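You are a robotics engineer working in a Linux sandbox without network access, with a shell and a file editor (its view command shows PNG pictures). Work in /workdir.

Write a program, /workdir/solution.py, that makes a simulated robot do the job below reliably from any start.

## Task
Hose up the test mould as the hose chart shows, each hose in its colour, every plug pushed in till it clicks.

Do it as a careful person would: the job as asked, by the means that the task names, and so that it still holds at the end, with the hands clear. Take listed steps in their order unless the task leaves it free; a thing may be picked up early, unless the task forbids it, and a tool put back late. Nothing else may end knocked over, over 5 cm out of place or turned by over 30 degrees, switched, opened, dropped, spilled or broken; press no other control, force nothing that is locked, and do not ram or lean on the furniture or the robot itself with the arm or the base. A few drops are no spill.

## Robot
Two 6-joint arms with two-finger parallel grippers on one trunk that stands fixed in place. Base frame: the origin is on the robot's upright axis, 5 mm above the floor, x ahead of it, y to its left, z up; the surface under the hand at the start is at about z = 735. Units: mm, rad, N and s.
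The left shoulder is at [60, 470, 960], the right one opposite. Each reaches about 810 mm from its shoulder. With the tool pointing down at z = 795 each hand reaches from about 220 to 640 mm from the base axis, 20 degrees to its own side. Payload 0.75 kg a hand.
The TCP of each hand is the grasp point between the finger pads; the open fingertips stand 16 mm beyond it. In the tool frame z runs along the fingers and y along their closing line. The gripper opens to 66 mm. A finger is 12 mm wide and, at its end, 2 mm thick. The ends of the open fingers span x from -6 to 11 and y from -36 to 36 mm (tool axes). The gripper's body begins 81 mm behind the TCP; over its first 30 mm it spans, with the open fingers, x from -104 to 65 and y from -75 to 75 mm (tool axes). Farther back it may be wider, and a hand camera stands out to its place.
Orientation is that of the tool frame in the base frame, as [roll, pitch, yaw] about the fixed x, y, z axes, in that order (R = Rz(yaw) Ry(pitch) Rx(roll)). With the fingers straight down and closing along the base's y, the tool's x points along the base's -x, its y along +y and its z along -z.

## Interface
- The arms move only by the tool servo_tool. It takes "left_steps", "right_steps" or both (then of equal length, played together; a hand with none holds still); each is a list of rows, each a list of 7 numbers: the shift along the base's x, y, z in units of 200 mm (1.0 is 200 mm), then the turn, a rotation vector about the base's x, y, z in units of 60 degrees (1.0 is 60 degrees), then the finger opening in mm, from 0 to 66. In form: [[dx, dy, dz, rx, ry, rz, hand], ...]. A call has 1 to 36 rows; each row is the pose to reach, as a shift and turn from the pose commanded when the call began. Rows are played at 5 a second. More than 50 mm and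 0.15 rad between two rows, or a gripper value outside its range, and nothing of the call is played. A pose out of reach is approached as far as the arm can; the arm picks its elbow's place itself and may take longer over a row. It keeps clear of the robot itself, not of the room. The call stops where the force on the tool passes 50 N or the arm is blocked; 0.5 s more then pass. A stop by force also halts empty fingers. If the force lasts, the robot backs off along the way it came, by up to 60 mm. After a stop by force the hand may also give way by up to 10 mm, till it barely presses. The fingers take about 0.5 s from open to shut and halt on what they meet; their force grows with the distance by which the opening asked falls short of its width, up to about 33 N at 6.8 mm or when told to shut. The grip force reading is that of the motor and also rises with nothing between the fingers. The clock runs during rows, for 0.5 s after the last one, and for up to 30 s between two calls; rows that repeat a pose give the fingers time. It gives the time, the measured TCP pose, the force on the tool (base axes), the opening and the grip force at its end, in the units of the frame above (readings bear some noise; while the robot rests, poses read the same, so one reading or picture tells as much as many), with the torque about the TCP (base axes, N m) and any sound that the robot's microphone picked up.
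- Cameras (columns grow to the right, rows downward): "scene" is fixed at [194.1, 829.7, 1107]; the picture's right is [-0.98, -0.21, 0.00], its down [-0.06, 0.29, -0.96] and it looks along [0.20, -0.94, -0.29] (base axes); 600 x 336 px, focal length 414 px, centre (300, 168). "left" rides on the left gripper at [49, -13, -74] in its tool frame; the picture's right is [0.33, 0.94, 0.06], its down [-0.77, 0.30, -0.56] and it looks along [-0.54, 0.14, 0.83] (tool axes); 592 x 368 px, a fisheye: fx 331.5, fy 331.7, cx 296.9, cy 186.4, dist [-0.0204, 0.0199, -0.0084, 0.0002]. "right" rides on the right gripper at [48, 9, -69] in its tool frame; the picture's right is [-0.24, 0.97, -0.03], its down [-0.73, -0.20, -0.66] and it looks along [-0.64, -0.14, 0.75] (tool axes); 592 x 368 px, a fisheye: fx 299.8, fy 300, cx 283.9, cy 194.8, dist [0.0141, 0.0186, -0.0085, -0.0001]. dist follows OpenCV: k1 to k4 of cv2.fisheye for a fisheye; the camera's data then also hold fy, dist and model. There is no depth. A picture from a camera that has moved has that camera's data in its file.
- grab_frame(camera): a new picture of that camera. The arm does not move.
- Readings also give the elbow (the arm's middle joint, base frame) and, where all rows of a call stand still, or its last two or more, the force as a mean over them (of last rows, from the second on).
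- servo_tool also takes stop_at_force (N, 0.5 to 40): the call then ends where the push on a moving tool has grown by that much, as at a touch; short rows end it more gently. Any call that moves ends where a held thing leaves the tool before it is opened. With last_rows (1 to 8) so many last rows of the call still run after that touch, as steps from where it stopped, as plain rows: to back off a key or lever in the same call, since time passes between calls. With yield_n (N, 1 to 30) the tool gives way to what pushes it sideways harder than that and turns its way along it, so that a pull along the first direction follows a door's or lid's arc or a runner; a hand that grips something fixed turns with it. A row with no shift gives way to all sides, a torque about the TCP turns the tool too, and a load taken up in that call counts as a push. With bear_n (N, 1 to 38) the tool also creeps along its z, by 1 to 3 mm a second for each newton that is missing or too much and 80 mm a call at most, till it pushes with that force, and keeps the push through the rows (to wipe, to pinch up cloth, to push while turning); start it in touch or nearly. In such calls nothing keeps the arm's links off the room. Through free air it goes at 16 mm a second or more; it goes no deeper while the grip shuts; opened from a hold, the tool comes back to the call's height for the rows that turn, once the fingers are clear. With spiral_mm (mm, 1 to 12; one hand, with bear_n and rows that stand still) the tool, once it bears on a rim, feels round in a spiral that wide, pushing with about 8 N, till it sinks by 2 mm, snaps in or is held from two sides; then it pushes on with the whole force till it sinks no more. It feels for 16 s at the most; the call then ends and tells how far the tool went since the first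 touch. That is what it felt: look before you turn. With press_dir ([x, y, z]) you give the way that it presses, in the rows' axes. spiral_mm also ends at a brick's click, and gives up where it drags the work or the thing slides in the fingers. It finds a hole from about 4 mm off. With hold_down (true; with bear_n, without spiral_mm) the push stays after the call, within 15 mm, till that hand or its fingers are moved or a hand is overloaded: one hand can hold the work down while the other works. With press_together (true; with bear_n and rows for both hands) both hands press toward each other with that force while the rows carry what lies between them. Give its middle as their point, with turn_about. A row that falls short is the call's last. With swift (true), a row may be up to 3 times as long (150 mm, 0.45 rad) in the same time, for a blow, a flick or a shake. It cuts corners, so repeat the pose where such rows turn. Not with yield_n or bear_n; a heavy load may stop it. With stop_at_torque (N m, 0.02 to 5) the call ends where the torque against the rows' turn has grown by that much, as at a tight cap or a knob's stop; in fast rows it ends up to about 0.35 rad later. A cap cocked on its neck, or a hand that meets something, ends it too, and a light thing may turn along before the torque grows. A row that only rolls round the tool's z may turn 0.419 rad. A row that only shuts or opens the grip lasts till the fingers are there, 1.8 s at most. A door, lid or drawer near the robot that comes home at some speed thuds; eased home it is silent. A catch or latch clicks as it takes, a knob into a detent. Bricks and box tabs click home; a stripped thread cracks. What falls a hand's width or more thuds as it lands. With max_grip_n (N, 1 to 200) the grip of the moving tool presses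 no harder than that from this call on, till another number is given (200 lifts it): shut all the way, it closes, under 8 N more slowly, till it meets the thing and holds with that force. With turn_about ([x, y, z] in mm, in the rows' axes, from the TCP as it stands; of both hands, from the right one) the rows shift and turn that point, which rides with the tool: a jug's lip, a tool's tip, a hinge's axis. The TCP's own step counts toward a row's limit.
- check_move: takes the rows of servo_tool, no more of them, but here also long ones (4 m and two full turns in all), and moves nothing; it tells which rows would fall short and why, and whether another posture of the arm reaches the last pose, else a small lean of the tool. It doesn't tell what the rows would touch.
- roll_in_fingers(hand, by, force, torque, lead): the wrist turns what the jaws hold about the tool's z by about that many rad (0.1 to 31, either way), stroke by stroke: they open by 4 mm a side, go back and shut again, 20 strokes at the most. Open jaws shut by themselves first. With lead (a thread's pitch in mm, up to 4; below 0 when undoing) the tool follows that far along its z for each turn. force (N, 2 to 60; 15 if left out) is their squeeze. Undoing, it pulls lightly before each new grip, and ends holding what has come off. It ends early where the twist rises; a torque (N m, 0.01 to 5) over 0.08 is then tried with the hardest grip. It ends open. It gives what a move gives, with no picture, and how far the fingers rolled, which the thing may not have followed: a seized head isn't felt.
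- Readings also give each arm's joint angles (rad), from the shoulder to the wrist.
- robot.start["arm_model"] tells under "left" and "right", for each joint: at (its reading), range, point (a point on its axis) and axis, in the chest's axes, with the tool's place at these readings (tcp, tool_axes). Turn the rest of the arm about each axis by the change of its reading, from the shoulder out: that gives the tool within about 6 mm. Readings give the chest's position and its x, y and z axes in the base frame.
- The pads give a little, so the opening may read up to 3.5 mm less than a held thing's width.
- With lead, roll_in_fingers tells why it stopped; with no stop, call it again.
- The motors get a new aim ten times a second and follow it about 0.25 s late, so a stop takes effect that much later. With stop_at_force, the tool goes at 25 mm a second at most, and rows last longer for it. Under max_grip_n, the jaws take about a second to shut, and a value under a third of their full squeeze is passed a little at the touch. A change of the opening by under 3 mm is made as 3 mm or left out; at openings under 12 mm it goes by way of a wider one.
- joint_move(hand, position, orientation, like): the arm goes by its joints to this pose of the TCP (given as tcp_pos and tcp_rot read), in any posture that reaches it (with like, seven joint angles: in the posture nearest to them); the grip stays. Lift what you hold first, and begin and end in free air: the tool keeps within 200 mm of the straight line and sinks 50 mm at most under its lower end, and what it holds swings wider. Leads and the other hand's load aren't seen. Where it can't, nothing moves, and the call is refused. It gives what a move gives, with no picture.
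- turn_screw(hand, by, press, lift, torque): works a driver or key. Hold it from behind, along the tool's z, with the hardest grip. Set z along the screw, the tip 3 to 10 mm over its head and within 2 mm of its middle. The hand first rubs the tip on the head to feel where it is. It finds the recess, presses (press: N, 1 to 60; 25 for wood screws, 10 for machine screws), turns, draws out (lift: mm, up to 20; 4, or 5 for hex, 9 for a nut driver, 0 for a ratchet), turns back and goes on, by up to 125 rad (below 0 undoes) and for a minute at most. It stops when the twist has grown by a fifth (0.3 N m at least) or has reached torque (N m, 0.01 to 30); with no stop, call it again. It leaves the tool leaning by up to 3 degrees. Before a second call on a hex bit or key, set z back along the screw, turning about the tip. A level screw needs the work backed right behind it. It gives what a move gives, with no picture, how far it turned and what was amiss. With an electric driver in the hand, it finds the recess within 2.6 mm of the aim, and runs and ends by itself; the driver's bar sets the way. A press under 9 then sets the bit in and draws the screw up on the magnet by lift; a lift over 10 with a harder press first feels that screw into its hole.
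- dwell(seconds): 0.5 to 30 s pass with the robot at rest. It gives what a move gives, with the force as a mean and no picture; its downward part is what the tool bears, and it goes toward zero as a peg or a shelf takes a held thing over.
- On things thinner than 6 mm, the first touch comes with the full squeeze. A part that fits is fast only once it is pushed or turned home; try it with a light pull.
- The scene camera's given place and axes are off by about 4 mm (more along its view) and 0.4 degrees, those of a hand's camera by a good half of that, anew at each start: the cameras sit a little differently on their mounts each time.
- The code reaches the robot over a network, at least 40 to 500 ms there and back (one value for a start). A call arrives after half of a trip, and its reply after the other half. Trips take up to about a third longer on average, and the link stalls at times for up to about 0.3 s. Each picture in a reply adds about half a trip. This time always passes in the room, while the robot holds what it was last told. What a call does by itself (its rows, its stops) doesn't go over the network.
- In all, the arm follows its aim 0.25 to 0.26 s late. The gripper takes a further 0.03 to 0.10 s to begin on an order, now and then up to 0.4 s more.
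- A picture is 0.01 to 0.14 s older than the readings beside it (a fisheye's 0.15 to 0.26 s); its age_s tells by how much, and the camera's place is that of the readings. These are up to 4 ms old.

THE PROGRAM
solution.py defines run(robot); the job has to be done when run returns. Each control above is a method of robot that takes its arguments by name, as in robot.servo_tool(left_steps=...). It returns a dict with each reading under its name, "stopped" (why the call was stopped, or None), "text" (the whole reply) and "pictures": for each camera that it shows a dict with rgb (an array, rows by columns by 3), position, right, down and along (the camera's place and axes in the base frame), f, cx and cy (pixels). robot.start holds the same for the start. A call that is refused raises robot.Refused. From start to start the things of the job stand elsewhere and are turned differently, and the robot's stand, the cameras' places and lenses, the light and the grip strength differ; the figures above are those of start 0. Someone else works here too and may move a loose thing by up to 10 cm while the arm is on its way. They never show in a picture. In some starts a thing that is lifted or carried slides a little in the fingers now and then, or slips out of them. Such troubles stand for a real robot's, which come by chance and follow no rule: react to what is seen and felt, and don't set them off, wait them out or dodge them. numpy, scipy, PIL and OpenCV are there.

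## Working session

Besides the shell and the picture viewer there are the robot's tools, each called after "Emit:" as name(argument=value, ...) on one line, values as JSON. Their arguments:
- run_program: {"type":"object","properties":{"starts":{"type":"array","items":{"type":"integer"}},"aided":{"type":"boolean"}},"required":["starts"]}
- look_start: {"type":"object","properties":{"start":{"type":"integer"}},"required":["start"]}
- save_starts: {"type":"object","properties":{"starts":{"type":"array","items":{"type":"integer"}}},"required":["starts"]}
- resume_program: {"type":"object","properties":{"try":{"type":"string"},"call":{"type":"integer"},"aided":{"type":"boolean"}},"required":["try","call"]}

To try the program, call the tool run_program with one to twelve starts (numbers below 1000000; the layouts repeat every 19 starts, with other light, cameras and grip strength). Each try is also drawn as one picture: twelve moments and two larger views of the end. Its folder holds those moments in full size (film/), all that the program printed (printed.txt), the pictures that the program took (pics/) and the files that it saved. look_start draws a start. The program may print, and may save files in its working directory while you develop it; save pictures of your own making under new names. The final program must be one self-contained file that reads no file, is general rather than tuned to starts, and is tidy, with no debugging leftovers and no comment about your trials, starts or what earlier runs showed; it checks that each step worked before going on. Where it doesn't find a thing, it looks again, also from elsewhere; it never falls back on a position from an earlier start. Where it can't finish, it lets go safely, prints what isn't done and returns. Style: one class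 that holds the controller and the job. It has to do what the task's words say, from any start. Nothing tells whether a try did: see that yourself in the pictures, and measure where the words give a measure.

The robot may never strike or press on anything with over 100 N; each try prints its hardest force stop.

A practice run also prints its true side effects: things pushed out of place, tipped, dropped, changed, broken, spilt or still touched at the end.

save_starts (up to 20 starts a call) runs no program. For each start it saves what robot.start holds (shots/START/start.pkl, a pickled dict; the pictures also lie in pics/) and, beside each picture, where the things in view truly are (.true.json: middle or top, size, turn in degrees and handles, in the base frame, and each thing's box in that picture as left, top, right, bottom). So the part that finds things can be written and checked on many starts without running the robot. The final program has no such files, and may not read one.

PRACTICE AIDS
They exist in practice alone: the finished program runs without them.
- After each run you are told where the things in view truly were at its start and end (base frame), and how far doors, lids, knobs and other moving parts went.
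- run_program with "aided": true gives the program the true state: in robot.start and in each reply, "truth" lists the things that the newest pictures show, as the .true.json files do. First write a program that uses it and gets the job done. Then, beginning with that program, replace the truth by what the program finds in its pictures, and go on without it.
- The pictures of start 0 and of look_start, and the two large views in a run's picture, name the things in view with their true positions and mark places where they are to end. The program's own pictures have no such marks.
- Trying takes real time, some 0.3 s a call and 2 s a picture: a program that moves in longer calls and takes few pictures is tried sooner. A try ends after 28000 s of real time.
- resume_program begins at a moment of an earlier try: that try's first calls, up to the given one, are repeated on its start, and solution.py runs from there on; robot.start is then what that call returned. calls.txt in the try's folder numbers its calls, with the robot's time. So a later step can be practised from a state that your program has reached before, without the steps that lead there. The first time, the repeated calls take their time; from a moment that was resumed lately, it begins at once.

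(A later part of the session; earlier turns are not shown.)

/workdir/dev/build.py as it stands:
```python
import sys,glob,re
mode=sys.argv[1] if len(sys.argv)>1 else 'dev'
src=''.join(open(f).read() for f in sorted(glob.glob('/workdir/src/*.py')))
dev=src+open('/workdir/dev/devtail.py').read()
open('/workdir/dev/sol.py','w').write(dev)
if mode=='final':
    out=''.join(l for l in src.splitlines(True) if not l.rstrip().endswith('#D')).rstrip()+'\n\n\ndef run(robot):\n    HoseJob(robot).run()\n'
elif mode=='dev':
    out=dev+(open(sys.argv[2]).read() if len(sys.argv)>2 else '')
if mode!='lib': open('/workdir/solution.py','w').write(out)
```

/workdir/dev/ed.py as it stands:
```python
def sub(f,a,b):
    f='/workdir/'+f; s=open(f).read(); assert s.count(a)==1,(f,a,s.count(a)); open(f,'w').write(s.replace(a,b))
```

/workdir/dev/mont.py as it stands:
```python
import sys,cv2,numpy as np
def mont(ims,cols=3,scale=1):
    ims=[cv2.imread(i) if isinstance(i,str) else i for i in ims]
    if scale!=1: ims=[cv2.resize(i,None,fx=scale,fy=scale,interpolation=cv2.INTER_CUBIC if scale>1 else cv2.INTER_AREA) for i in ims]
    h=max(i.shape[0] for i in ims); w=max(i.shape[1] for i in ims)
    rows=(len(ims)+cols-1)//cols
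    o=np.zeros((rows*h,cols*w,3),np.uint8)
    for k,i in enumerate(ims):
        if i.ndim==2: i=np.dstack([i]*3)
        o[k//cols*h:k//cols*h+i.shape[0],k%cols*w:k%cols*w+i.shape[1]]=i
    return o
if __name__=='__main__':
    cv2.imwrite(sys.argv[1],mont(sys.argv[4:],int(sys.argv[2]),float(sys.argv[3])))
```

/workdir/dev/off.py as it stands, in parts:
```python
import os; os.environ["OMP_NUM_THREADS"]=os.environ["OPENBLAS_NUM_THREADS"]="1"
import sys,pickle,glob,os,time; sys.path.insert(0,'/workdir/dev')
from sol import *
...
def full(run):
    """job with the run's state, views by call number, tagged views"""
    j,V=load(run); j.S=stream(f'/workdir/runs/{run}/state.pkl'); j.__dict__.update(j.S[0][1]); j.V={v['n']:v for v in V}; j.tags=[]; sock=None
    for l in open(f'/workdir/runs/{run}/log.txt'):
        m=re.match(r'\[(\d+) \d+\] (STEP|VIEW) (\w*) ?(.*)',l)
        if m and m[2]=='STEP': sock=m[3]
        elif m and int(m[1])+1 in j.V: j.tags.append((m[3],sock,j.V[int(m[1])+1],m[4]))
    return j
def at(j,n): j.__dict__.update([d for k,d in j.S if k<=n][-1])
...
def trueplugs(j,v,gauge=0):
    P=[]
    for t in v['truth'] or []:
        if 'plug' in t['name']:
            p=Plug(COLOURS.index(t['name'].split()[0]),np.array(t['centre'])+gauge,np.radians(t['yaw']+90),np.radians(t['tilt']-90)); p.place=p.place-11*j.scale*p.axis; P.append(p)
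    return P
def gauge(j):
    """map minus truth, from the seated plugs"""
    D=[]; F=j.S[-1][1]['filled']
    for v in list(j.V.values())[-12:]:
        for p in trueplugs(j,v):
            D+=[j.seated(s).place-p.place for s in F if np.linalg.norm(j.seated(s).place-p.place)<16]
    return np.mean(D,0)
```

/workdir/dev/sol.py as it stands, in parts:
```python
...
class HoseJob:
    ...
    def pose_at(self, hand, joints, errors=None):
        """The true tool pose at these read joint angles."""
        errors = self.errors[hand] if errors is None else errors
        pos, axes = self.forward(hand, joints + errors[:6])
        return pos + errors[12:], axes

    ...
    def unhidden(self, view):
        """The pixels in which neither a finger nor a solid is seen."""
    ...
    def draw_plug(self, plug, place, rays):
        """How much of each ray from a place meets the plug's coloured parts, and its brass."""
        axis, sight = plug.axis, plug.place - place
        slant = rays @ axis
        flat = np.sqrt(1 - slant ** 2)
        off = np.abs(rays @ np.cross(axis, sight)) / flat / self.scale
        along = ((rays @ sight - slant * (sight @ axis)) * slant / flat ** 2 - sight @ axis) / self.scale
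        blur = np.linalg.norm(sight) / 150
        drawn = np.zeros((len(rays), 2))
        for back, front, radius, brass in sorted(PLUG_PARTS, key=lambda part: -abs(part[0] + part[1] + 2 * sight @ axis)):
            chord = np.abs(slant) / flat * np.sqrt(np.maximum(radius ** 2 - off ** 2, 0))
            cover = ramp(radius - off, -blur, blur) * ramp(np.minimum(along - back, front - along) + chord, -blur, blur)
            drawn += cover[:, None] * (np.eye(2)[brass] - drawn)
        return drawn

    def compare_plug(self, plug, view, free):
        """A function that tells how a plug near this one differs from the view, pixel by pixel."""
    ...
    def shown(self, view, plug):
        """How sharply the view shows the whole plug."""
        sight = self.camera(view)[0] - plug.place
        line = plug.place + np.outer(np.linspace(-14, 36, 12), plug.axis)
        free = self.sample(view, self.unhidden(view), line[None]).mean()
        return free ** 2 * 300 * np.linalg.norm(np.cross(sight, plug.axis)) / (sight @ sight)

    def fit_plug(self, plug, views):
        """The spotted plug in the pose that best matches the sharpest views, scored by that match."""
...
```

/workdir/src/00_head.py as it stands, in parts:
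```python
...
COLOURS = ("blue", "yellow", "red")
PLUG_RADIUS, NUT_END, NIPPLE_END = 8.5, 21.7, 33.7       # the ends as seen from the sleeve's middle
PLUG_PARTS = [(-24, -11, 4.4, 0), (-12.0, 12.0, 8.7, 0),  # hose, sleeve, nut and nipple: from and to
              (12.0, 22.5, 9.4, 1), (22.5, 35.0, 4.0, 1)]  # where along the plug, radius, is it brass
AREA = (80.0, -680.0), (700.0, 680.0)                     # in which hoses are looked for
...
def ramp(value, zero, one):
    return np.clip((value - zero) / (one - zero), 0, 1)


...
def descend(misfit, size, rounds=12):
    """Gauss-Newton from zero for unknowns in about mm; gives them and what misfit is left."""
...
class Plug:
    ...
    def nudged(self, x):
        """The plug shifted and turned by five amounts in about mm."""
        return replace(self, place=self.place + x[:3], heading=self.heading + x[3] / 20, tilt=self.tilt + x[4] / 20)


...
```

```bash
cd /workdir; python3 - <<'EOF'
import sys; sys.path.insert(0,'/workdir/dev')
from ed import sub
sub('src/60_plugs.py','''        blur = np.linalg.norm(sight) / 150
''','''        edge = np.linalg.norm(sight) * EDGE
''')
sub('src/60_plugs.py','''ramp(radius - off, -blur, blur) * ramp(np.minimum(along - back, front - along) + chord, -blur, blur)''','''ramp(np.minimum(radius - off, flat * (np.minimum(along - back, front - along) + chord)), *edge)''')
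sub('src/00_head.py','AREA =','EDGE = np.array([-0.008, 0.004])                         # rad inside an outline where its colour begins and is full\nAREA =')
EOF
python3 dev/build.py lib; cat > dev/t19.py <<'EOF'
from off import *
import sol
items=[]; rng=np.random.default_rng(0)
for run in ('008_start16','008_start14','008_start0','008_start5'):
    j=full(run); g=gauge(j); hv=[v for t,k,v,_ in j.tags if t=='hover']; sv=[j.V[n] for n in sorted(j.V)[26:32]]
    for v in hv+sv:
        at(j,v['n']); P=trueplugs(j,v,g); zs=min(p.place[2] for p in P); pos,ax=j.pose_at(v['hand'],v['joints'])
        if v['opening']<60: P=[min(P,key=lambda p:np.linalg.norm(p.place-pos-60*ax[:,2]))]
        for p in P:
            if p.place[2]<zs+1.1 and p.tilt==0 and j.shown(v,p)>.5:
                p.place[2]=j.table+8.5*j.scale; items.append([j,p,j.compare_plug(p,v,j.unhidden(v)),v['opening']<60,p])
    j.L=j.V=j.tags=None
def setp(x):
    sol.PLUG_PARTS=[(-24,-11,x[0],0),(-x[1],x[1],x[2],0),(x[1],x[3],x[4],1),(x[3],x[5],x[6],1)]; sol.EDGE=x[7:9]/100
x=np.array([4.4,12,8.7,22.5,9.4,35,4,-.8,.4])
for it in range(6):
    setp(x)
    for I in items:
        d,m=descend(lambda y:I[2](I[1].nudged(np.r_[y[:2],0,y[2],0])),3); I[1]=I[1].nudged(np.r_[d[:2],0,d[2],0]); I[5:]=[np.mean(m**2)*(1 if I[1].colour==1 else 2)]
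    good=[I for I in items if I[5]<1.5*np.median([K[5] for K in items])]
    def res(d): setp(x+d); return np.concatenate([(r:=I[2](I[1]))/np.sqrt(len(r)) for I in good])
    d,m=descend(res,9,2); x=x+d; print(len(good),len(items),x,np.median([K[5] for K in items]))
for near in (0,1): D=np.array([(I[1].place-I[4].place)@I[4].axis for I in good if I[3]==near]); print(len(D),D.mean(),D.std())
EOF
python3 dev/t19.py
```

```text
95 111 [ 4.01 11.84  8.48 22.08  8.98 35.05  4.07 -0.7   0.31] 0.03866404144587922
91 111 [ 3.93 11.57  8.42 21.86  8.86 34.83  4.03 -0.68  0.24] 0.03214118684413875
91 111 [ 3.9  11.35  8.39 21.68  8.81 34.65  3.98 -0.69  0.21] 0.031372132973682534
89 111 [ 3.87 11.14  8.37 21.5   8.77 34.48  3.93 -0.7   0.18] 0.030533189211208178
89 111 [ 3.85 10.99  8.35 21.36  8.74 34.34  3.9  -0.7   0.16] 0.02979681015806232
89 111 [ 3.83 10.88  8.33 21.25  8.72 34.23  3.87 -0.71  0.15] 0.029791772006730916
47 -0.5159760039971211 1.5038761345003748
42 0.09330790963551358 1.4389801314838364
```

```bash
cd /workdir && python3 - <<'EOF'
import sys; sys.path.insert(0,'/workdir/dev')
from ed import sub
sub('src/00_head.py','8.5, 21.7, 33.7 ','8.5, 21.0, 34.0 ')
sub('src/00_head.py','(-24, -11, 4.4, 0), (-12.0, 12.0, 8.7, 0),','(-24, -10, 3.8, 0), (-10.7, 10.7, 8.3, 0),')
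sub('src/00_head.py','(12.0, 22.5, 9.4, 1), (22.5, 35.0, 4.0, 1)]','(10.7, 21.0, 8.7, 1), (21.0, 34.0, 3.8, 1)]')
sub('src/00_head.py','[-0.008, 0.004])  ','[-0.0071, 0.0014])')
sub('dev/off.py','p.place-11*j.scale','p.place-11.7*j.scale')
EOF
python3 dev/build.py lib; cat > dev/t20.py <<'EOF'
from off import *
for run in sys.argv[1:]:
    j=full(run); g=gauge(j); out=[]
    for v in [v for t,k,v,_ in j.tags if t=='hover']:
        at(j,v['n']); pos,ax=j.pose_at(v['hand'],v['joints']); p=min(trueplugs(j,v,g),key=lambda p:np.linalg.norm(p.place-pos-60*ax[:,2])); p.score=1
        sv=[j.V[n] for n in sorted(j.V) if n<v['n']][-6:]; p0=replace(p,tilt=0,place=np.r_[p.place[:2],j.table+9]); r=[p.place[2]-j.table-8.5*j.scale,np.degrees(p.tilt)]
        for W in (sv,[v],sv+[v]):
            q=j.fit_plug(p0,W); p0=replace(q,score=1); r+=[(q.place-p.place)@p.axis,q.place[2]-j.table-8.5*j.scale,np.degrees(q.tilt),10*q.score]
        out.append(r)
    out=np.array(out); flat=(out[:,1]==0)&(out[:,0]<np.median(out[:,0])+1.1); np.set_printoptions(formatter={'float':lambda x:'%5.1f'%x})
    print(run,flat.sum()); print(out[flat].mean(0),out[flat].std(0),abs(out[flat]).max(0),*out[~flat],sep='\n')
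EOF
python3 dev/t20.py 008_start{0,5,14,16}
```

```text
008_start0 10
[  2.3   0.0  -0.4  -1.1  -0.4   8.7  -0.1   0.9   1.1   8.7   0.1   0.4   1.4   8.6]
[  0.0   0.0   1.3   2.5   0.6   1.4   1.7   1.5   3.2   0.9   1.8   1.5   2.9   0.5]
[  2.3   0.0   2.9   5.4   1.1   9.7   3.2   2.8  10.4   9.7   2.9   2.9   9.3   9.2]
[  2.5  -1.0   1.9   0.7  -0.1   9.1   1.0   1.8  -1.2   9.7   0.9   2.1  -1.3   9.4]
[  2.7  -2.0   2.5  -0.3  -1.5   9.1   1.8   1.8  -2.6   9.6   1.5   2.3  -3.0   9.5]
[  6.4 -10.0  -0.8   2.2  -6.0   9.4   0.2   1.3  -0.8   8.8   0.1   1.7  -2.5   8.8]
[  7.0 -13.0   0.3   2.5  -7.1   8.2   1.4   2.5  -7.4   8.0   0.8   3.1  -8.2   8.0]
[ 10.9 -23.0   3.6   5.6 -20.6   2.5   5.1   5.2 -18.6   7.3   4.3   5.9 -19.6   5.9]
[  2.9  -3.0  -0.8  -0.1  -1.4   9.5  -3.1   2.4  -0.4   9.3  -3.0   2.0   0.3   8.8]
008_start5 13
[  0.5   0.0   0.3  -1.2   0.2   9.1  -0.4   0.4   0.3   9.3   0.3  -0.5   0.8   9.2]
[  0.0   0.0   1.9   1.6   1.0   0.4   2.3   1.0   0.6   0.3   2.1   0.7   0.6   0.2]
[  0.5   0.0   4.4   3.8   1.9   9.5   5.1   2.3   1.3   9.8   5.2   1.7   1.8   9.6]
[ 11.7  -1.0   0.4   7.7  -0.8   4.4  -0.1   8.9  -1.1   4.7  -0.0   8.9  -1.2   4.8]
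[  0.9  -2.0   0.6   0.1  -0.2   1.5   0.3  -0.7   1.2   3.3  -0.1  -0.2   0.6   3.9]
[ 11.1  -3.0  -0.0   8.6  -1.3   6.7   0.6   8.9  -2.9   9.4   0.1   9.5  -3.1   8.9]
008_start14 13
[  0.4   0.0  -1.5   0.4  -1.2   8.3  -1.1   0.8   0.3   8.9  -1.5   1.0   0.0   8.7]
[  0.4   0.0   1.9   1.6   1.1   1.2   1.9   1.4   2.2   1.2   2.0   1.2   1.8   1.1]
[  1.3   0.0   3.3   2.7   2.8   9.4   4.3   3.4   6.8   9.6   4.1   3.0   3.5   9.2]
008_start16 11
[  0.6   0.0  -0.5   0.3  -0.1   8.9  -1.1   0.6   2.7   9.1  -1.0   0.3   2.4   8.8]
[  0.5   0.0   0.7   3.3   1.2   0.3   2.0   0.7   3.0   0.1   1.3   0.9   3.1   0.2]
[  1.1   0.0   1.3   4.5   1.9   9.4   4.8   2.2   7.7   9.4   4.5   1.6   7.6   9.2]
[  1.6  -3.0   1.1  -2.0  -1.3   9.1  -0.4   1.1  -2.6   9.0  -0.4   1.1  -2.8   8.9]
[  4.0 -10.0   0.8  -0.7  -6.3   9.0  -0.8   1.5  -9.0   8.9   0.2   0.5  -8.9   8.9]
```

```bash
cd /workdir && ls . src dev runs | head -120 && wc -l src/*
```

```text
.:
dev
pics
runs
shots
solution.py
src
start0
w

dev:
all.sh
build.py
devtail.py
e1.py
e2.py
e3.py
e4.py
e5.py
e6.py
ed.py
fake.py
fitmodel.py
fric.py
geo.py
lg.sh
mont.py
off.py
plot.py
probe_base.py
sfm.py
sol.py
t0.py
t1.py
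t10.py
t11.py
t12.py
t13.py
t14.py
t15.py
t16.py
t17.py
t18.py
t19.py
t2.py
t20.py
t3.py
t4.py
t5.py
t6.py
t7.py
t8.py
t9.py

runs:
002_start0
003_start0
003_start1
003_start14
003_start4
003_start5
003_start9
004_start0
005_start0
005_start1
005_start10
005_start11
005_start2
005_start3
005_start4
005_start5
005_start6
005_start7
005_start8
005_start9
006_start12
006_start13
006_start14
006_start15
006_start16
006_start17
006_start18
007_start0
007_start13
007_start6
008_start0
008_start14
008_start16
008_start5
009_start16
009_start5
010_start5
011_start5
012_start5
013_start5

src:
00_head.py
10_kin.py
20_motion.py
30_cam.py
40_calib.py
50_row.py
55_bench.py
60_plugs.py
65_hoses.py
70_plan.py
80_handle.py
90_job.py
  152 src/00_head.py
   86 src/10_kin.py
   87 src/20_motion.py
   67 src/30_cam.py
   89 src/40_calib.py
  107 src/50_row.py
   48 src/55_bench.py
   85 src/60_plugs.py
   76 src/65_hoses.py
   84 src/70_plan.py
  106 src/80_handle.py
   61 src/90_job.py
 1048 total
```

```bash
cd /workdir && cat src/00_head* src/10_kin* src/20_motion* src/30_cam*
```

```text
"""Hose up the test mould: A-1 and B-3 in blue, 2-5 in yellow, 4-C and 6-D in red."""
import itertools
from collections import Counter, namedtuple
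from dataclasses import dataclass, replace

import cv2
import numpy as np
from scipy import ndimage, sparse
from scipy.optimize import least_squares, minimize
from scipy.sparse.csgraph import connected_components
from scipy.spatial import cKDTree
from scipy.spatial.transform import Rotation

CHART = {"A1": "blue", "B3": "blue", "25": "yellow", "4C": "red", "6D": "red"}
SOCKETS = "AB123456CD"                                   # from the robot's left to its right
SOCKET_PITCH, SOCKET_HEIGHT = 52.6, 47.5                 # at a scale of 1, like the plug's sizes
MOULD_BOX = (15, -178, -60), (200, 178, 43)
BLOCK_BOX = (16, -62, -60), (85, 62, 38)
SOCKET_BOX = (-1, -12, -12), (20, 12, 12)
PLUGGED_BOX = (-33, -11, -11), (20, 11, 11)
COLOURS = ("blue", "yellow", "red")
PLUG_RADIUS, NUT_END, NIPPLE_END = 8.5, 21.0, 34.0       # the ends as seen from the sleeve's middle
PLUG_PARTS = [(-24, -10, 3.8, 0), (-10.7, 10.7, 8.3, 0),  # hose, sleeve, nut and nipple: from and to
              (10.7, 21.0, 8.7, 1), (21.0, 34.0, 3.8, 1)]  # where along the plug, radius, is it brass
EDGE = np.array([-0.0071, 0.0014])                       # rad inside an outline where its colour begins and is full
AREA = (80.0, -680.0), (700.0, 680.0)                     # in which hoses are looked for
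CELL = np.array([2.0, 2.0, 6.0])                         # of the hose map
HOSE_LENGTH = 387.0                                      # from plug to plug
WORST_HOSE = 26.0                                        # the highest cost of a course that is believed
STATIONS = (100, -15), (290, 0), (480, 0)                 # of the survey: y and heading, for the left hand
ROW_VIEWS = [(0, 230, -30, 0, -10), (40, 170, 10, 25, -15), (110, 160, -35, 10, 0),  # place along the row,
             (130, 170, 40, 20, -10), (200, 240, 0, -10, 10),                        # distance, heading,
             (255, 160, -20, 15, 15), (255, 170, 35, 15, -10)]                       # pitch and roll
HANDS = ("left", "right")
SIDE = {"left": 1, "right": -1}
JOINTS = [0, 1, 3, 4, 5, 6]                              # the readings that are real joints
JOINT_PLAY = np.array([3.5, 13, 10, 2, 2, 4]) / 1000     # rad by which friction lets a joint trail
JOINT_GIVE = np.array([13, 3.5, 4.4, 18, 7, 50]) / 1e6    # rad by which a joint yields to 1 N mm
ERROR_SPREAD = np.r_[np.radians([0.4] * 3 + [2.5] * 3), [0.8] * 3, np.radians([0.3] * 3), [4.0] * 3]
WRIST_PLAY = np.radians(0.4)                             # by which a wrist joint sits anew in each pose
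RAY_NOISE = 0.003                                        # rad by which a ray may miss its landmark
FINGER_CORNER = np.array([7.6, 34.0, 17.6])              # of an open fingertip, in the tool frame
HOLD = np.array([5.0, 0.0, 8.5])                         # where a plug's axis passes between the pads
FINGER_SHAPE = (17, 10, 0, 2), (-63, 24, -25, 37)        # z, greatest and least x, thickness: tip and root
UP = np.array([0.0, 0.0, 1.0])


def unit(v):
    return v / np.maximum(np.linalg.norm(v, axis=-1, keepdims=True), 1e-9)


def turn(rotvec):
    """Rotation matrices of rotation vectors."""
    rotvec = np.asarray(rotvec, float)
    return Rotation.from_rotvec(rotvec.reshape(-1, 3)).as_matrix().reshape(rotvec.shape + (3,))


def rotvec(matrix):
    return Rotation.from_matrix(matrix).as_rotvec()


def apply(matrix, v):
    return np.einsum("...ij,...j->...i", matrix, v)


def wrap(angle):
    return (angle + np.pi) % (2 * np.pi) - np.pi


def ramp(value, zero, one):
    return np.clip((value - zero) / (one - zero), 0, 1)


def peaks(values, size, least):
    """Indices of the local maxima, highest first."""
    found = np.argwhere((values == ndimage.maximum_filter(values, size)) & (values > least))
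    return sorted(map(tuple, found), key=lambda index: -values[index])


def descend(misfit, size, rounds=12):
    """Gauss-Newton from zero for unknowns in about mm; gives them and what misfit is left."""
    x = np.zeros(size)
    for _ in range(rounds):
        miss = misfit(x)
        slope = np.array([(misfit(x + dx) - miss) / 0.05 for dx in 0.05 * np.eye(size)])
        step = np.linalg.lstsq(slope @ slope.T, slope @ miss, rcond=None)[0]
        x -= step / max(1, np.abs(step).max() / 2)
        if np.abs(step).max() < 0.08:
            break
    return x, miss


def level(heading):
    """The level unit vector of a heading."""
    return np.stack([np.cos(heading), np.sin(heading), np.zeros_like(heading)], -1)


def tool_axes(heading, pitch, roll=0.0):
    """Fingers down, then leant forward by pitch, rolled about the heading and turned to it."""
    x, y, z = np.eye(3)
    return (turn(np.multiply.outer(heading, z)) @ turn(np.multiply.outer(roll, x))
            @ turn(np.multiply.outer(pitch, -y)) @ np.diag([-1.0, 1.0, -1.0]))


@dataclass(eq=False)
class Plug:
    """A plug's colour (an index into COLOURS), the middle of its sleeve and the way it points."""
    colour: int
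    place: np.ndarray
    heading: float
    tilt: float = 0.0
    score: float = 0.0
    socket: str = ""                                     # in which it sits, if any

    @property
    def axis(self):
        return level(self.heading) * np.cos(self.tilt) + UP * np.sin(self.tilt)

    def moved(self, pos, axes):
        """The plug, given in a frame that has this pose, as it lies outside of that frame."""
        x, y, z = axes @ self.axis
        return replace(self, place=pos + axes @ self.place, heading=np.arctan2(y, x), tilt=np.arcsin(z))

    def nudged(self, x):
        """The plug shifted and turned by five amounts in about mm."""
        return replace(self, place=self.place + x[:3], heading=self.heading + x[3] / 20, tilt=self.tilt + x[4] / 20)


Hose = namedtuple("Hose", "ends course cost")
Step = namedtuple("Step", "hose plug socket hand pitch strain rank")


class HoseJob:
    """Controller and job. Poses are true poses in the base frame unless called 'read'."""

    def __init__(self, robot):
        self.robot = robot
        self.reply = robot.start
        self.chain = {h: self.read_chain(h) for h in HANDS}
        self.mount = {h: self.read_mount(h) for h in HANDS}
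        self.seat = {h: np.zeros(3) for h in HANDS}      # how far the camera sits off its stated place
        self.errors = {h: np.zeros(15) for h in HANDS}   # joint offsets, camera shift and turn, arm shift
        self.play = {h: JOINT_PLAY.copy() for h in HANDS}
        self.slack = {h: np.zeros(6) for h in HANDS}     # how far each joint trails its command
        self.opening = {h: 66.0 for h in HANDS}
        self.free = {}                                   # pixels that the open fingers leave free
        self.ground = {}                                 # the table's colour to each camera
        self.sockets, self.heading = {}, 0.0             # the faces' middles, and the way into them
        self.filled = set()                              # the sockets in which a plug has clicked
        self.failures = Counter()                        # by socket
        self.table, self.scale = 742.0, 1.0              # first guesses, till the sockets are found

    # ---------------------------------------------------------------- kinematics

    def read_chain(self, hand):
        """The arm's axes, points and tool pose with all joints at zero."""
        model = self.robot.start["arm_model"][hand]
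        chest = np.array(self.robot.start["chest position"])
        axes = unit(np.array(model["axis"])[JOINTS])
        points = np.vstack([np.array(model["point"])[JOINTS], model["tcp"]]) + chest
        tool = turn(rotvec(np.array(model["tool_axes"]).T))
        for j, angle in enumerate(np.array(model["at"])[JOINTS]):
            back = turn(-angle * axes[j])
            axes[j:] = axes[j:] @ back.T
            points[j:] = points[j] + (points[j:] - points[j]) @ back.T
            tool = back @ tool
        return dict(axes=axes, points=points, tool=tool, range=np.array(model["range"])[JOINTS])

    def read_mount(self, hand):
        """The camera's stated place and axes in the tool frame."""
        pos, axes = self.forward(hand, np.array(self.robot.start["arm_model"][hand]["at"])[JOINTS])
        picture = self.robot.start["pictures"][hand]
        return axes.T @ (picture["position"] - pos), axes.T @ self.stated_axes(picture)

    @staticmethod
    def stated_axes(picture):
        return turn(rotvec(np.column_stack([picture["right"], picture["down"], picture["along"]])))

    def forward(self, hand, q):
        """Tool position and axes for joint angles (any number of leading dimensions)."""
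        chain = self.chain[hand]
        pos, axes = chain["points"][6], chain["tool"]
        for j in range(5, -1, -1):
            step = turn(q[..., j, None] * chain["axes"][j])
            pos = chain["points"][j] + apply(step, pos - chain["points"][j])
            axes = step @ axes
        return pos, axes

    def inverse(self, hand, pos, axes):
        """Joint angles, elbow up and wrist bent down; the elbow is straight where out of reach."""
        chain = self.chain[hand]
        a, p = chain["axes"], chain["points"]
        ahead = unit(np.cross(a[1], UP))
        upper, fore = (complex(v @ UP, v @ ahead) for v in (p[2] - p[1], p[4] - p[2]))
        reach = pos - apply(axes, chain["tool"].T @ (p[6] - p[4])) - p[1]
        q0 = np.arctan2(reach @ np.cross(a[0], ahead), reach @ ahead)
        span = reach[..., 2] + 1j * np.hypot(reach[..., 0], reach[..., 1])
        cos_bend = (abs(span) ** 2 - abs(upper) ** 2 - abs(fore) ** 2) / (2 * abs(upper * fore))
        q2 = np.arccos(np.clip(cos_bend, -1, 1)) - np.angle(fore / upper)
        q1 = np.angle(span / (upper + fore * np.exp(1j * q2)))
        arm = turn(np.multiply.outer(q0, a[0])) @ turn(np.multiply.outer(q1 + q2, a[1]))
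        basis = np.column_stack([np.cross(a[4], a[3]), a[4], a[3]])
        m = basis.T @ np.swapaxes(arm, -1, -2) @ axes @ chain["tool"].T @ basis
        q3 = np.arctan2(m[..., 1, 2], m[..., 0, 2])
        q4 = np.arctan2(np.hypot(m[..., 0, 2], m[..., 1, 2]), m[..., 2, 2])
        q5 = np.arctan2(m[..., 2, 1], -m[..., 2, 0]) * np.sign(a[5] @ a[3])
        return np.stack([q0, q1, q2, q3, q4, q5], -1)

    def pose_at(self, hand, joints, errors=None):
        """The true tool pose at these read joint angles."""
        errors = self.errors[hand] if errors is None else errors
        pos, axes = self.forward(hand, joints + errors[:6])
        return pos + errors[12:], axes

    def joints_for(self, hand, pos, axes):
        """The joint angles that are read at this true tool pose."""
        return self.inverse(hand, pos - self.errors[hand][12:], axes) - self.errors[hand][:6]

    def room(self, hand, pos, axes):
        """Rad left to the nearest joint limit, the straight elbow or the straight wrist."""
        q = self.joints_for(hand, pos, axes)
        low, high = self.chain[hand]["range"].T.copy()
        low[2:5], high[3] = (0.3, -2.1, 0.15), 2.1
        return np.minimum(q - low, high - q - 0.03).min(-1)

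    def read_joints(self, hand):
        axes = Rotation.from_euler("xyz", self.reply[hand + "_tcp_rot"]).as_matrix()
        return self.inverse(hand, np.array(self.reply[hand + "_tcp_pos"]), axes)

    def pose(self, hand):
        return self.pose_at(hand, self.read_joints(hand))

    def force(self, hand):
        return np.array(self.reply[hand + "_wrist_force"])

    def width(self, hand):
        return self.reply[hand + "_grip_width"]

    # ---------------------------------------------------------------- motion

    def send(self, hand, commands, opening=None, **options):
        """Play joint commands (read angles, one per row); tells whether all rows were played."""
        pos0, axes0 = self.forward(hand, self.read_joints(hand) + self.slack[hand])
        pos, axes = self.forward(hand, commands)
        if opening is not None:
            self.opening[hand] = float(opening)
        rows = np.column_stack([(pos - pos0) / 200, rotvec(axes @ axes0.T) / np.radians(60),
                                np.full(len(pos), self.opening[hand])])
        self.reply = self.robot.servo_tool(**{hand + "_steps": rows.tolist()}, **options)
        if self.reply["stopped"]:
            self.slack[hand] = np.zeros(6)
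        return not self.reply["stopped"] and "out of reach" not in self.reply["text"]

    def follow(self, hand, path, opening=None, rest=1, **options):
        """Go through read joint angles, one set per row, leading each joint by its friction."""
        play = self.play[hand]
        for part in np.array_split(path, len(path) // 30 + 1):
            slack = aim = self.slack[hand]
            last, commands = self.read_joints(hand), []
            for q in [*part] + rest * [part[-1]]:
                moves = np.abs(q - last) > 0.0015
                aim = np.where(moves, np.sign(q - last) * play, aim)
                slack = slack + np.clip(aim - slack, -play, play)
                last = np.where(moves, q, last)
                commands.append(last + slack)
            if not self.send(hand, np.array(commands), opening, **options):
                return False
            self.slack[hand] = slack
        return True

    def route(self, hand, start, end, step):
        """Joint angles, a row apart, from pose to pose: straight if the joints allow it."""
        shift, swing = end[0] - start[0], rotvec(end[1] @ start[1].T)
        part = np.linspace(0, 1, 200)[:, None]
        pos, axes = start[0] + part * shift, turn(part * swing) @ start[1]
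        path, room = self.joints_for(hand, pos, axes), self.room(hand, pos, axes)
        if room.min() < min(room[0], room[-1], 0.05) - 0.02:
            path = path[0] + part * (path[-1] - path[0])
            pos, axes = self.pose_at(hand, path)
        rows = np.max([np.linalg.norm(np.diff(pos, axis=0), axis=1) / step,
                       np.linalg.norm(rotvec(axes[1:] @ np.swapaxes(axes[:-1], 1, 2)), axis=1) / 0.1,
                       np.abs(np.diff(path, axis=0)).max(1) / 0.18], axis=0)
        rows = np.r_[0, np.cumsum(rows + 1e-9)]
        marks = np.linspace(0, rows[-1], int(rows[-1]) + 2)[1:]
        return np.column_stack([np.interp(marks, rows, q) for q in path.T])

    def move(self, hand, *poses, step=32.0, opening=None, **options):
        """Go through the poses; tells whether the tool got to the last one unhindered."""
        corners = [self.pose(hand), *poses]
        path = np.vstack([self.route(hand, a, b, step) for a, b in zip(corners, corners[1:])])
        return self.follow(hand, path, opening, **options)

    def trim(self, hand, pos, axes, within=0.8, tries=5):
        """Work off what friction and sag have left between the tool and a pose."""
        for _ in range(tries):
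            at, at_axes = self.pose(hand)
            self.note('trim', (at - pos).round(1), np.degrees(rotvec(at_axes @ axes.T)).round(1), (self.play[hand] * 1e3).round(1))  #D
            if np.linalg.norm(at - pos) < within and np.linalg.norm(rotvec(at_axes @ axes.T)) < 0.02:
                return True
            before, slack = self.read_joints(hand), self.slack[hand]
            wanted = self.joints_for(hand, pos, axes) - before
            if not self.move(hand, (pos, axes), rest=3):
                return False
            short = (wanted - (self.read_joints(hand) - before)) * np.sign(wanted)
            reversed_ = (np.abs(wanted) > 0.0015) & (slack * np.sign(wanted) < -0.8 * self.play[hand])
            play = np.clip(self.play[hand] + [0.25, 0.25, 0.25, 0, 0, 0] * short * reversed_, 0.4 * JOINT_PLAY, 1.8 * JOINT_PLAY)
            self.slack[hand] *= play / self.play[hand]
            self.play[hand] = play
        return False

    def give(self, hand, point, force):
        """How far the joints trail their commands when a point of the tool pushes with this force."""
        pos, axes = self.pose_at(hand, self.read_joints(hand) + 1e-4 * np.eye(7, 6))
        places = pos + axes @ point
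        return JOINT_GIVE * ((places[:6] - places[6]) @ force) / 1e-4

    def lean(self, hand, command, rows=4):
        """Ease the joints' commands over to these, with the tool in touch."""
        start = self.read_joints(hand) + self.slack[hand]
        if self.send(hand, np.vstack([np.linspace(start, command, rows + 1)[1:], command, command])):
            self.slack[hand] = command - self.read_joints(hand)

    def stay(self, hand, rows, opening=None, **options):
        return self.send(hand, np.tile(self.read_joints(hand) + self.slack[hand], (rows, 1)), opening, **options)

    # ---------------------------------------------------------------- cameras

    def look(self, hand):
        """A picture of the hand's camera, with the read joint angles at which it was taken."""
        view = dict(self.robot.grab_frame(camera=hand)["pictures"][hand], hand=hand, opening=self.width(hand))
        axes = self.stated_axes(view) @ self.mount[hand][1].T
        view["joints"] = self.inverse(hand, view["position"] - axes @ self.mount[hand][0], axes)
        return view

    def camera_at(self, hand, joints, errors=None):
        errors = self.errors[hand] if errors is None else errors
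        pos, axes = self.pose_at(hand, joints, errors)
        place, lean = self.mount[hand]
        return pos + apply(axes, place + self.seat[hand] + errors[6:9]), axes @ turn(errors[9:12]) @ lean

    def camera(self, view):
        return self.camera_at(view["hand"], view["joints"])

    @staticmethod
    def lens(view, angle):
        """Fisheye radius per radian off the axis."""
        return np.polyval([*view["dist"][::-1], 1.0], angle ** 2)

    def project(self, view, points):
        """Pixels (column, row) of points."""
        place, axes = self.camera(view)
        local = (points - place) @ axes
        off = np.maximum(np.hypot(local[..., 0], local[..., 1]), 1e-9)
        angle = np.minimum(np.arctan2(off, local[..., 2]), 1.5)
        gain = (angle * self.lens(view, angle) / off)[..., None]
        return local[..., :2] * gain * [view["f"], view["fy"]] + [view["cx"] - 0.5, view["cy"] - 0.5]

    def local_rays(self, view, pixels):
        """Unit rays through pixels, in the camera's axes."""
        xy = (np.asarray(pixels) + 0.5 - [view["cx"], view["cy"]]) / [view["f"], view["fy"]]
        angle = radius = np.linalg.norm(xy, axis=-1, keepdims=True)
        for _ in range(6):
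            angle = radius / self.lens(view, angle)
        return np.concatenate([unit(xy) * np.sin(angle), np.cos(angle)], -1)

    def on_plane(self, view, pixels, point, normal=UP):
        """Where the rays through pixels meet a plane."""
        place, axes = self.camera(view)
        rays = self.local_rays(view, pixels) @ axes.T
        return place + rays * (((point - place) @ normal) / (rays @ normal))[..., None]

    def sample(self, view, image, points):
        """Values of an image of this view at a grid of points; zero outside the picture."""
        return cv2.remap(image, self.project(view, points).astype(np.float32), None, cv2.INTER_LINEAR)

    def viewpoint(self, hand, target, distance, heading, pitch, roll=0.0):
        """The reachable pose nearest to the wished lean that shows the target between the fingers."""
        steps = np.radians(np.arange(-40, 41, 8))
        change = np.array(list(itertools.product(steps, repeat=3)))
        axes = tool_axes(*(change + [heading, pitch, roll]).T)
        place = self.mount[hand][0]
        pos = target - axes @ (place + distance * unit([0, 0, 14] - place))
        lack = np.maximum(0.15 - self.room(hand, pos, axes), 0)
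        low = np.maximum(self.table + 122 - pos[:, 2], 0)
        cost = change ** 2 @ [0.5, 1, 1] + 30 * lack + 0.1 * low
        best = np.argmin(cost)
        return (pos[best], axes[best]), cost[best]

    def look_at(self, hand, target, distance, heading, pitch, roll=0.0):
        self.move(hand, self.viewpoint(hand, target, distance, heading, pitch, roll)[0], opening=66, rest=5)
        return self.look(hand)
```

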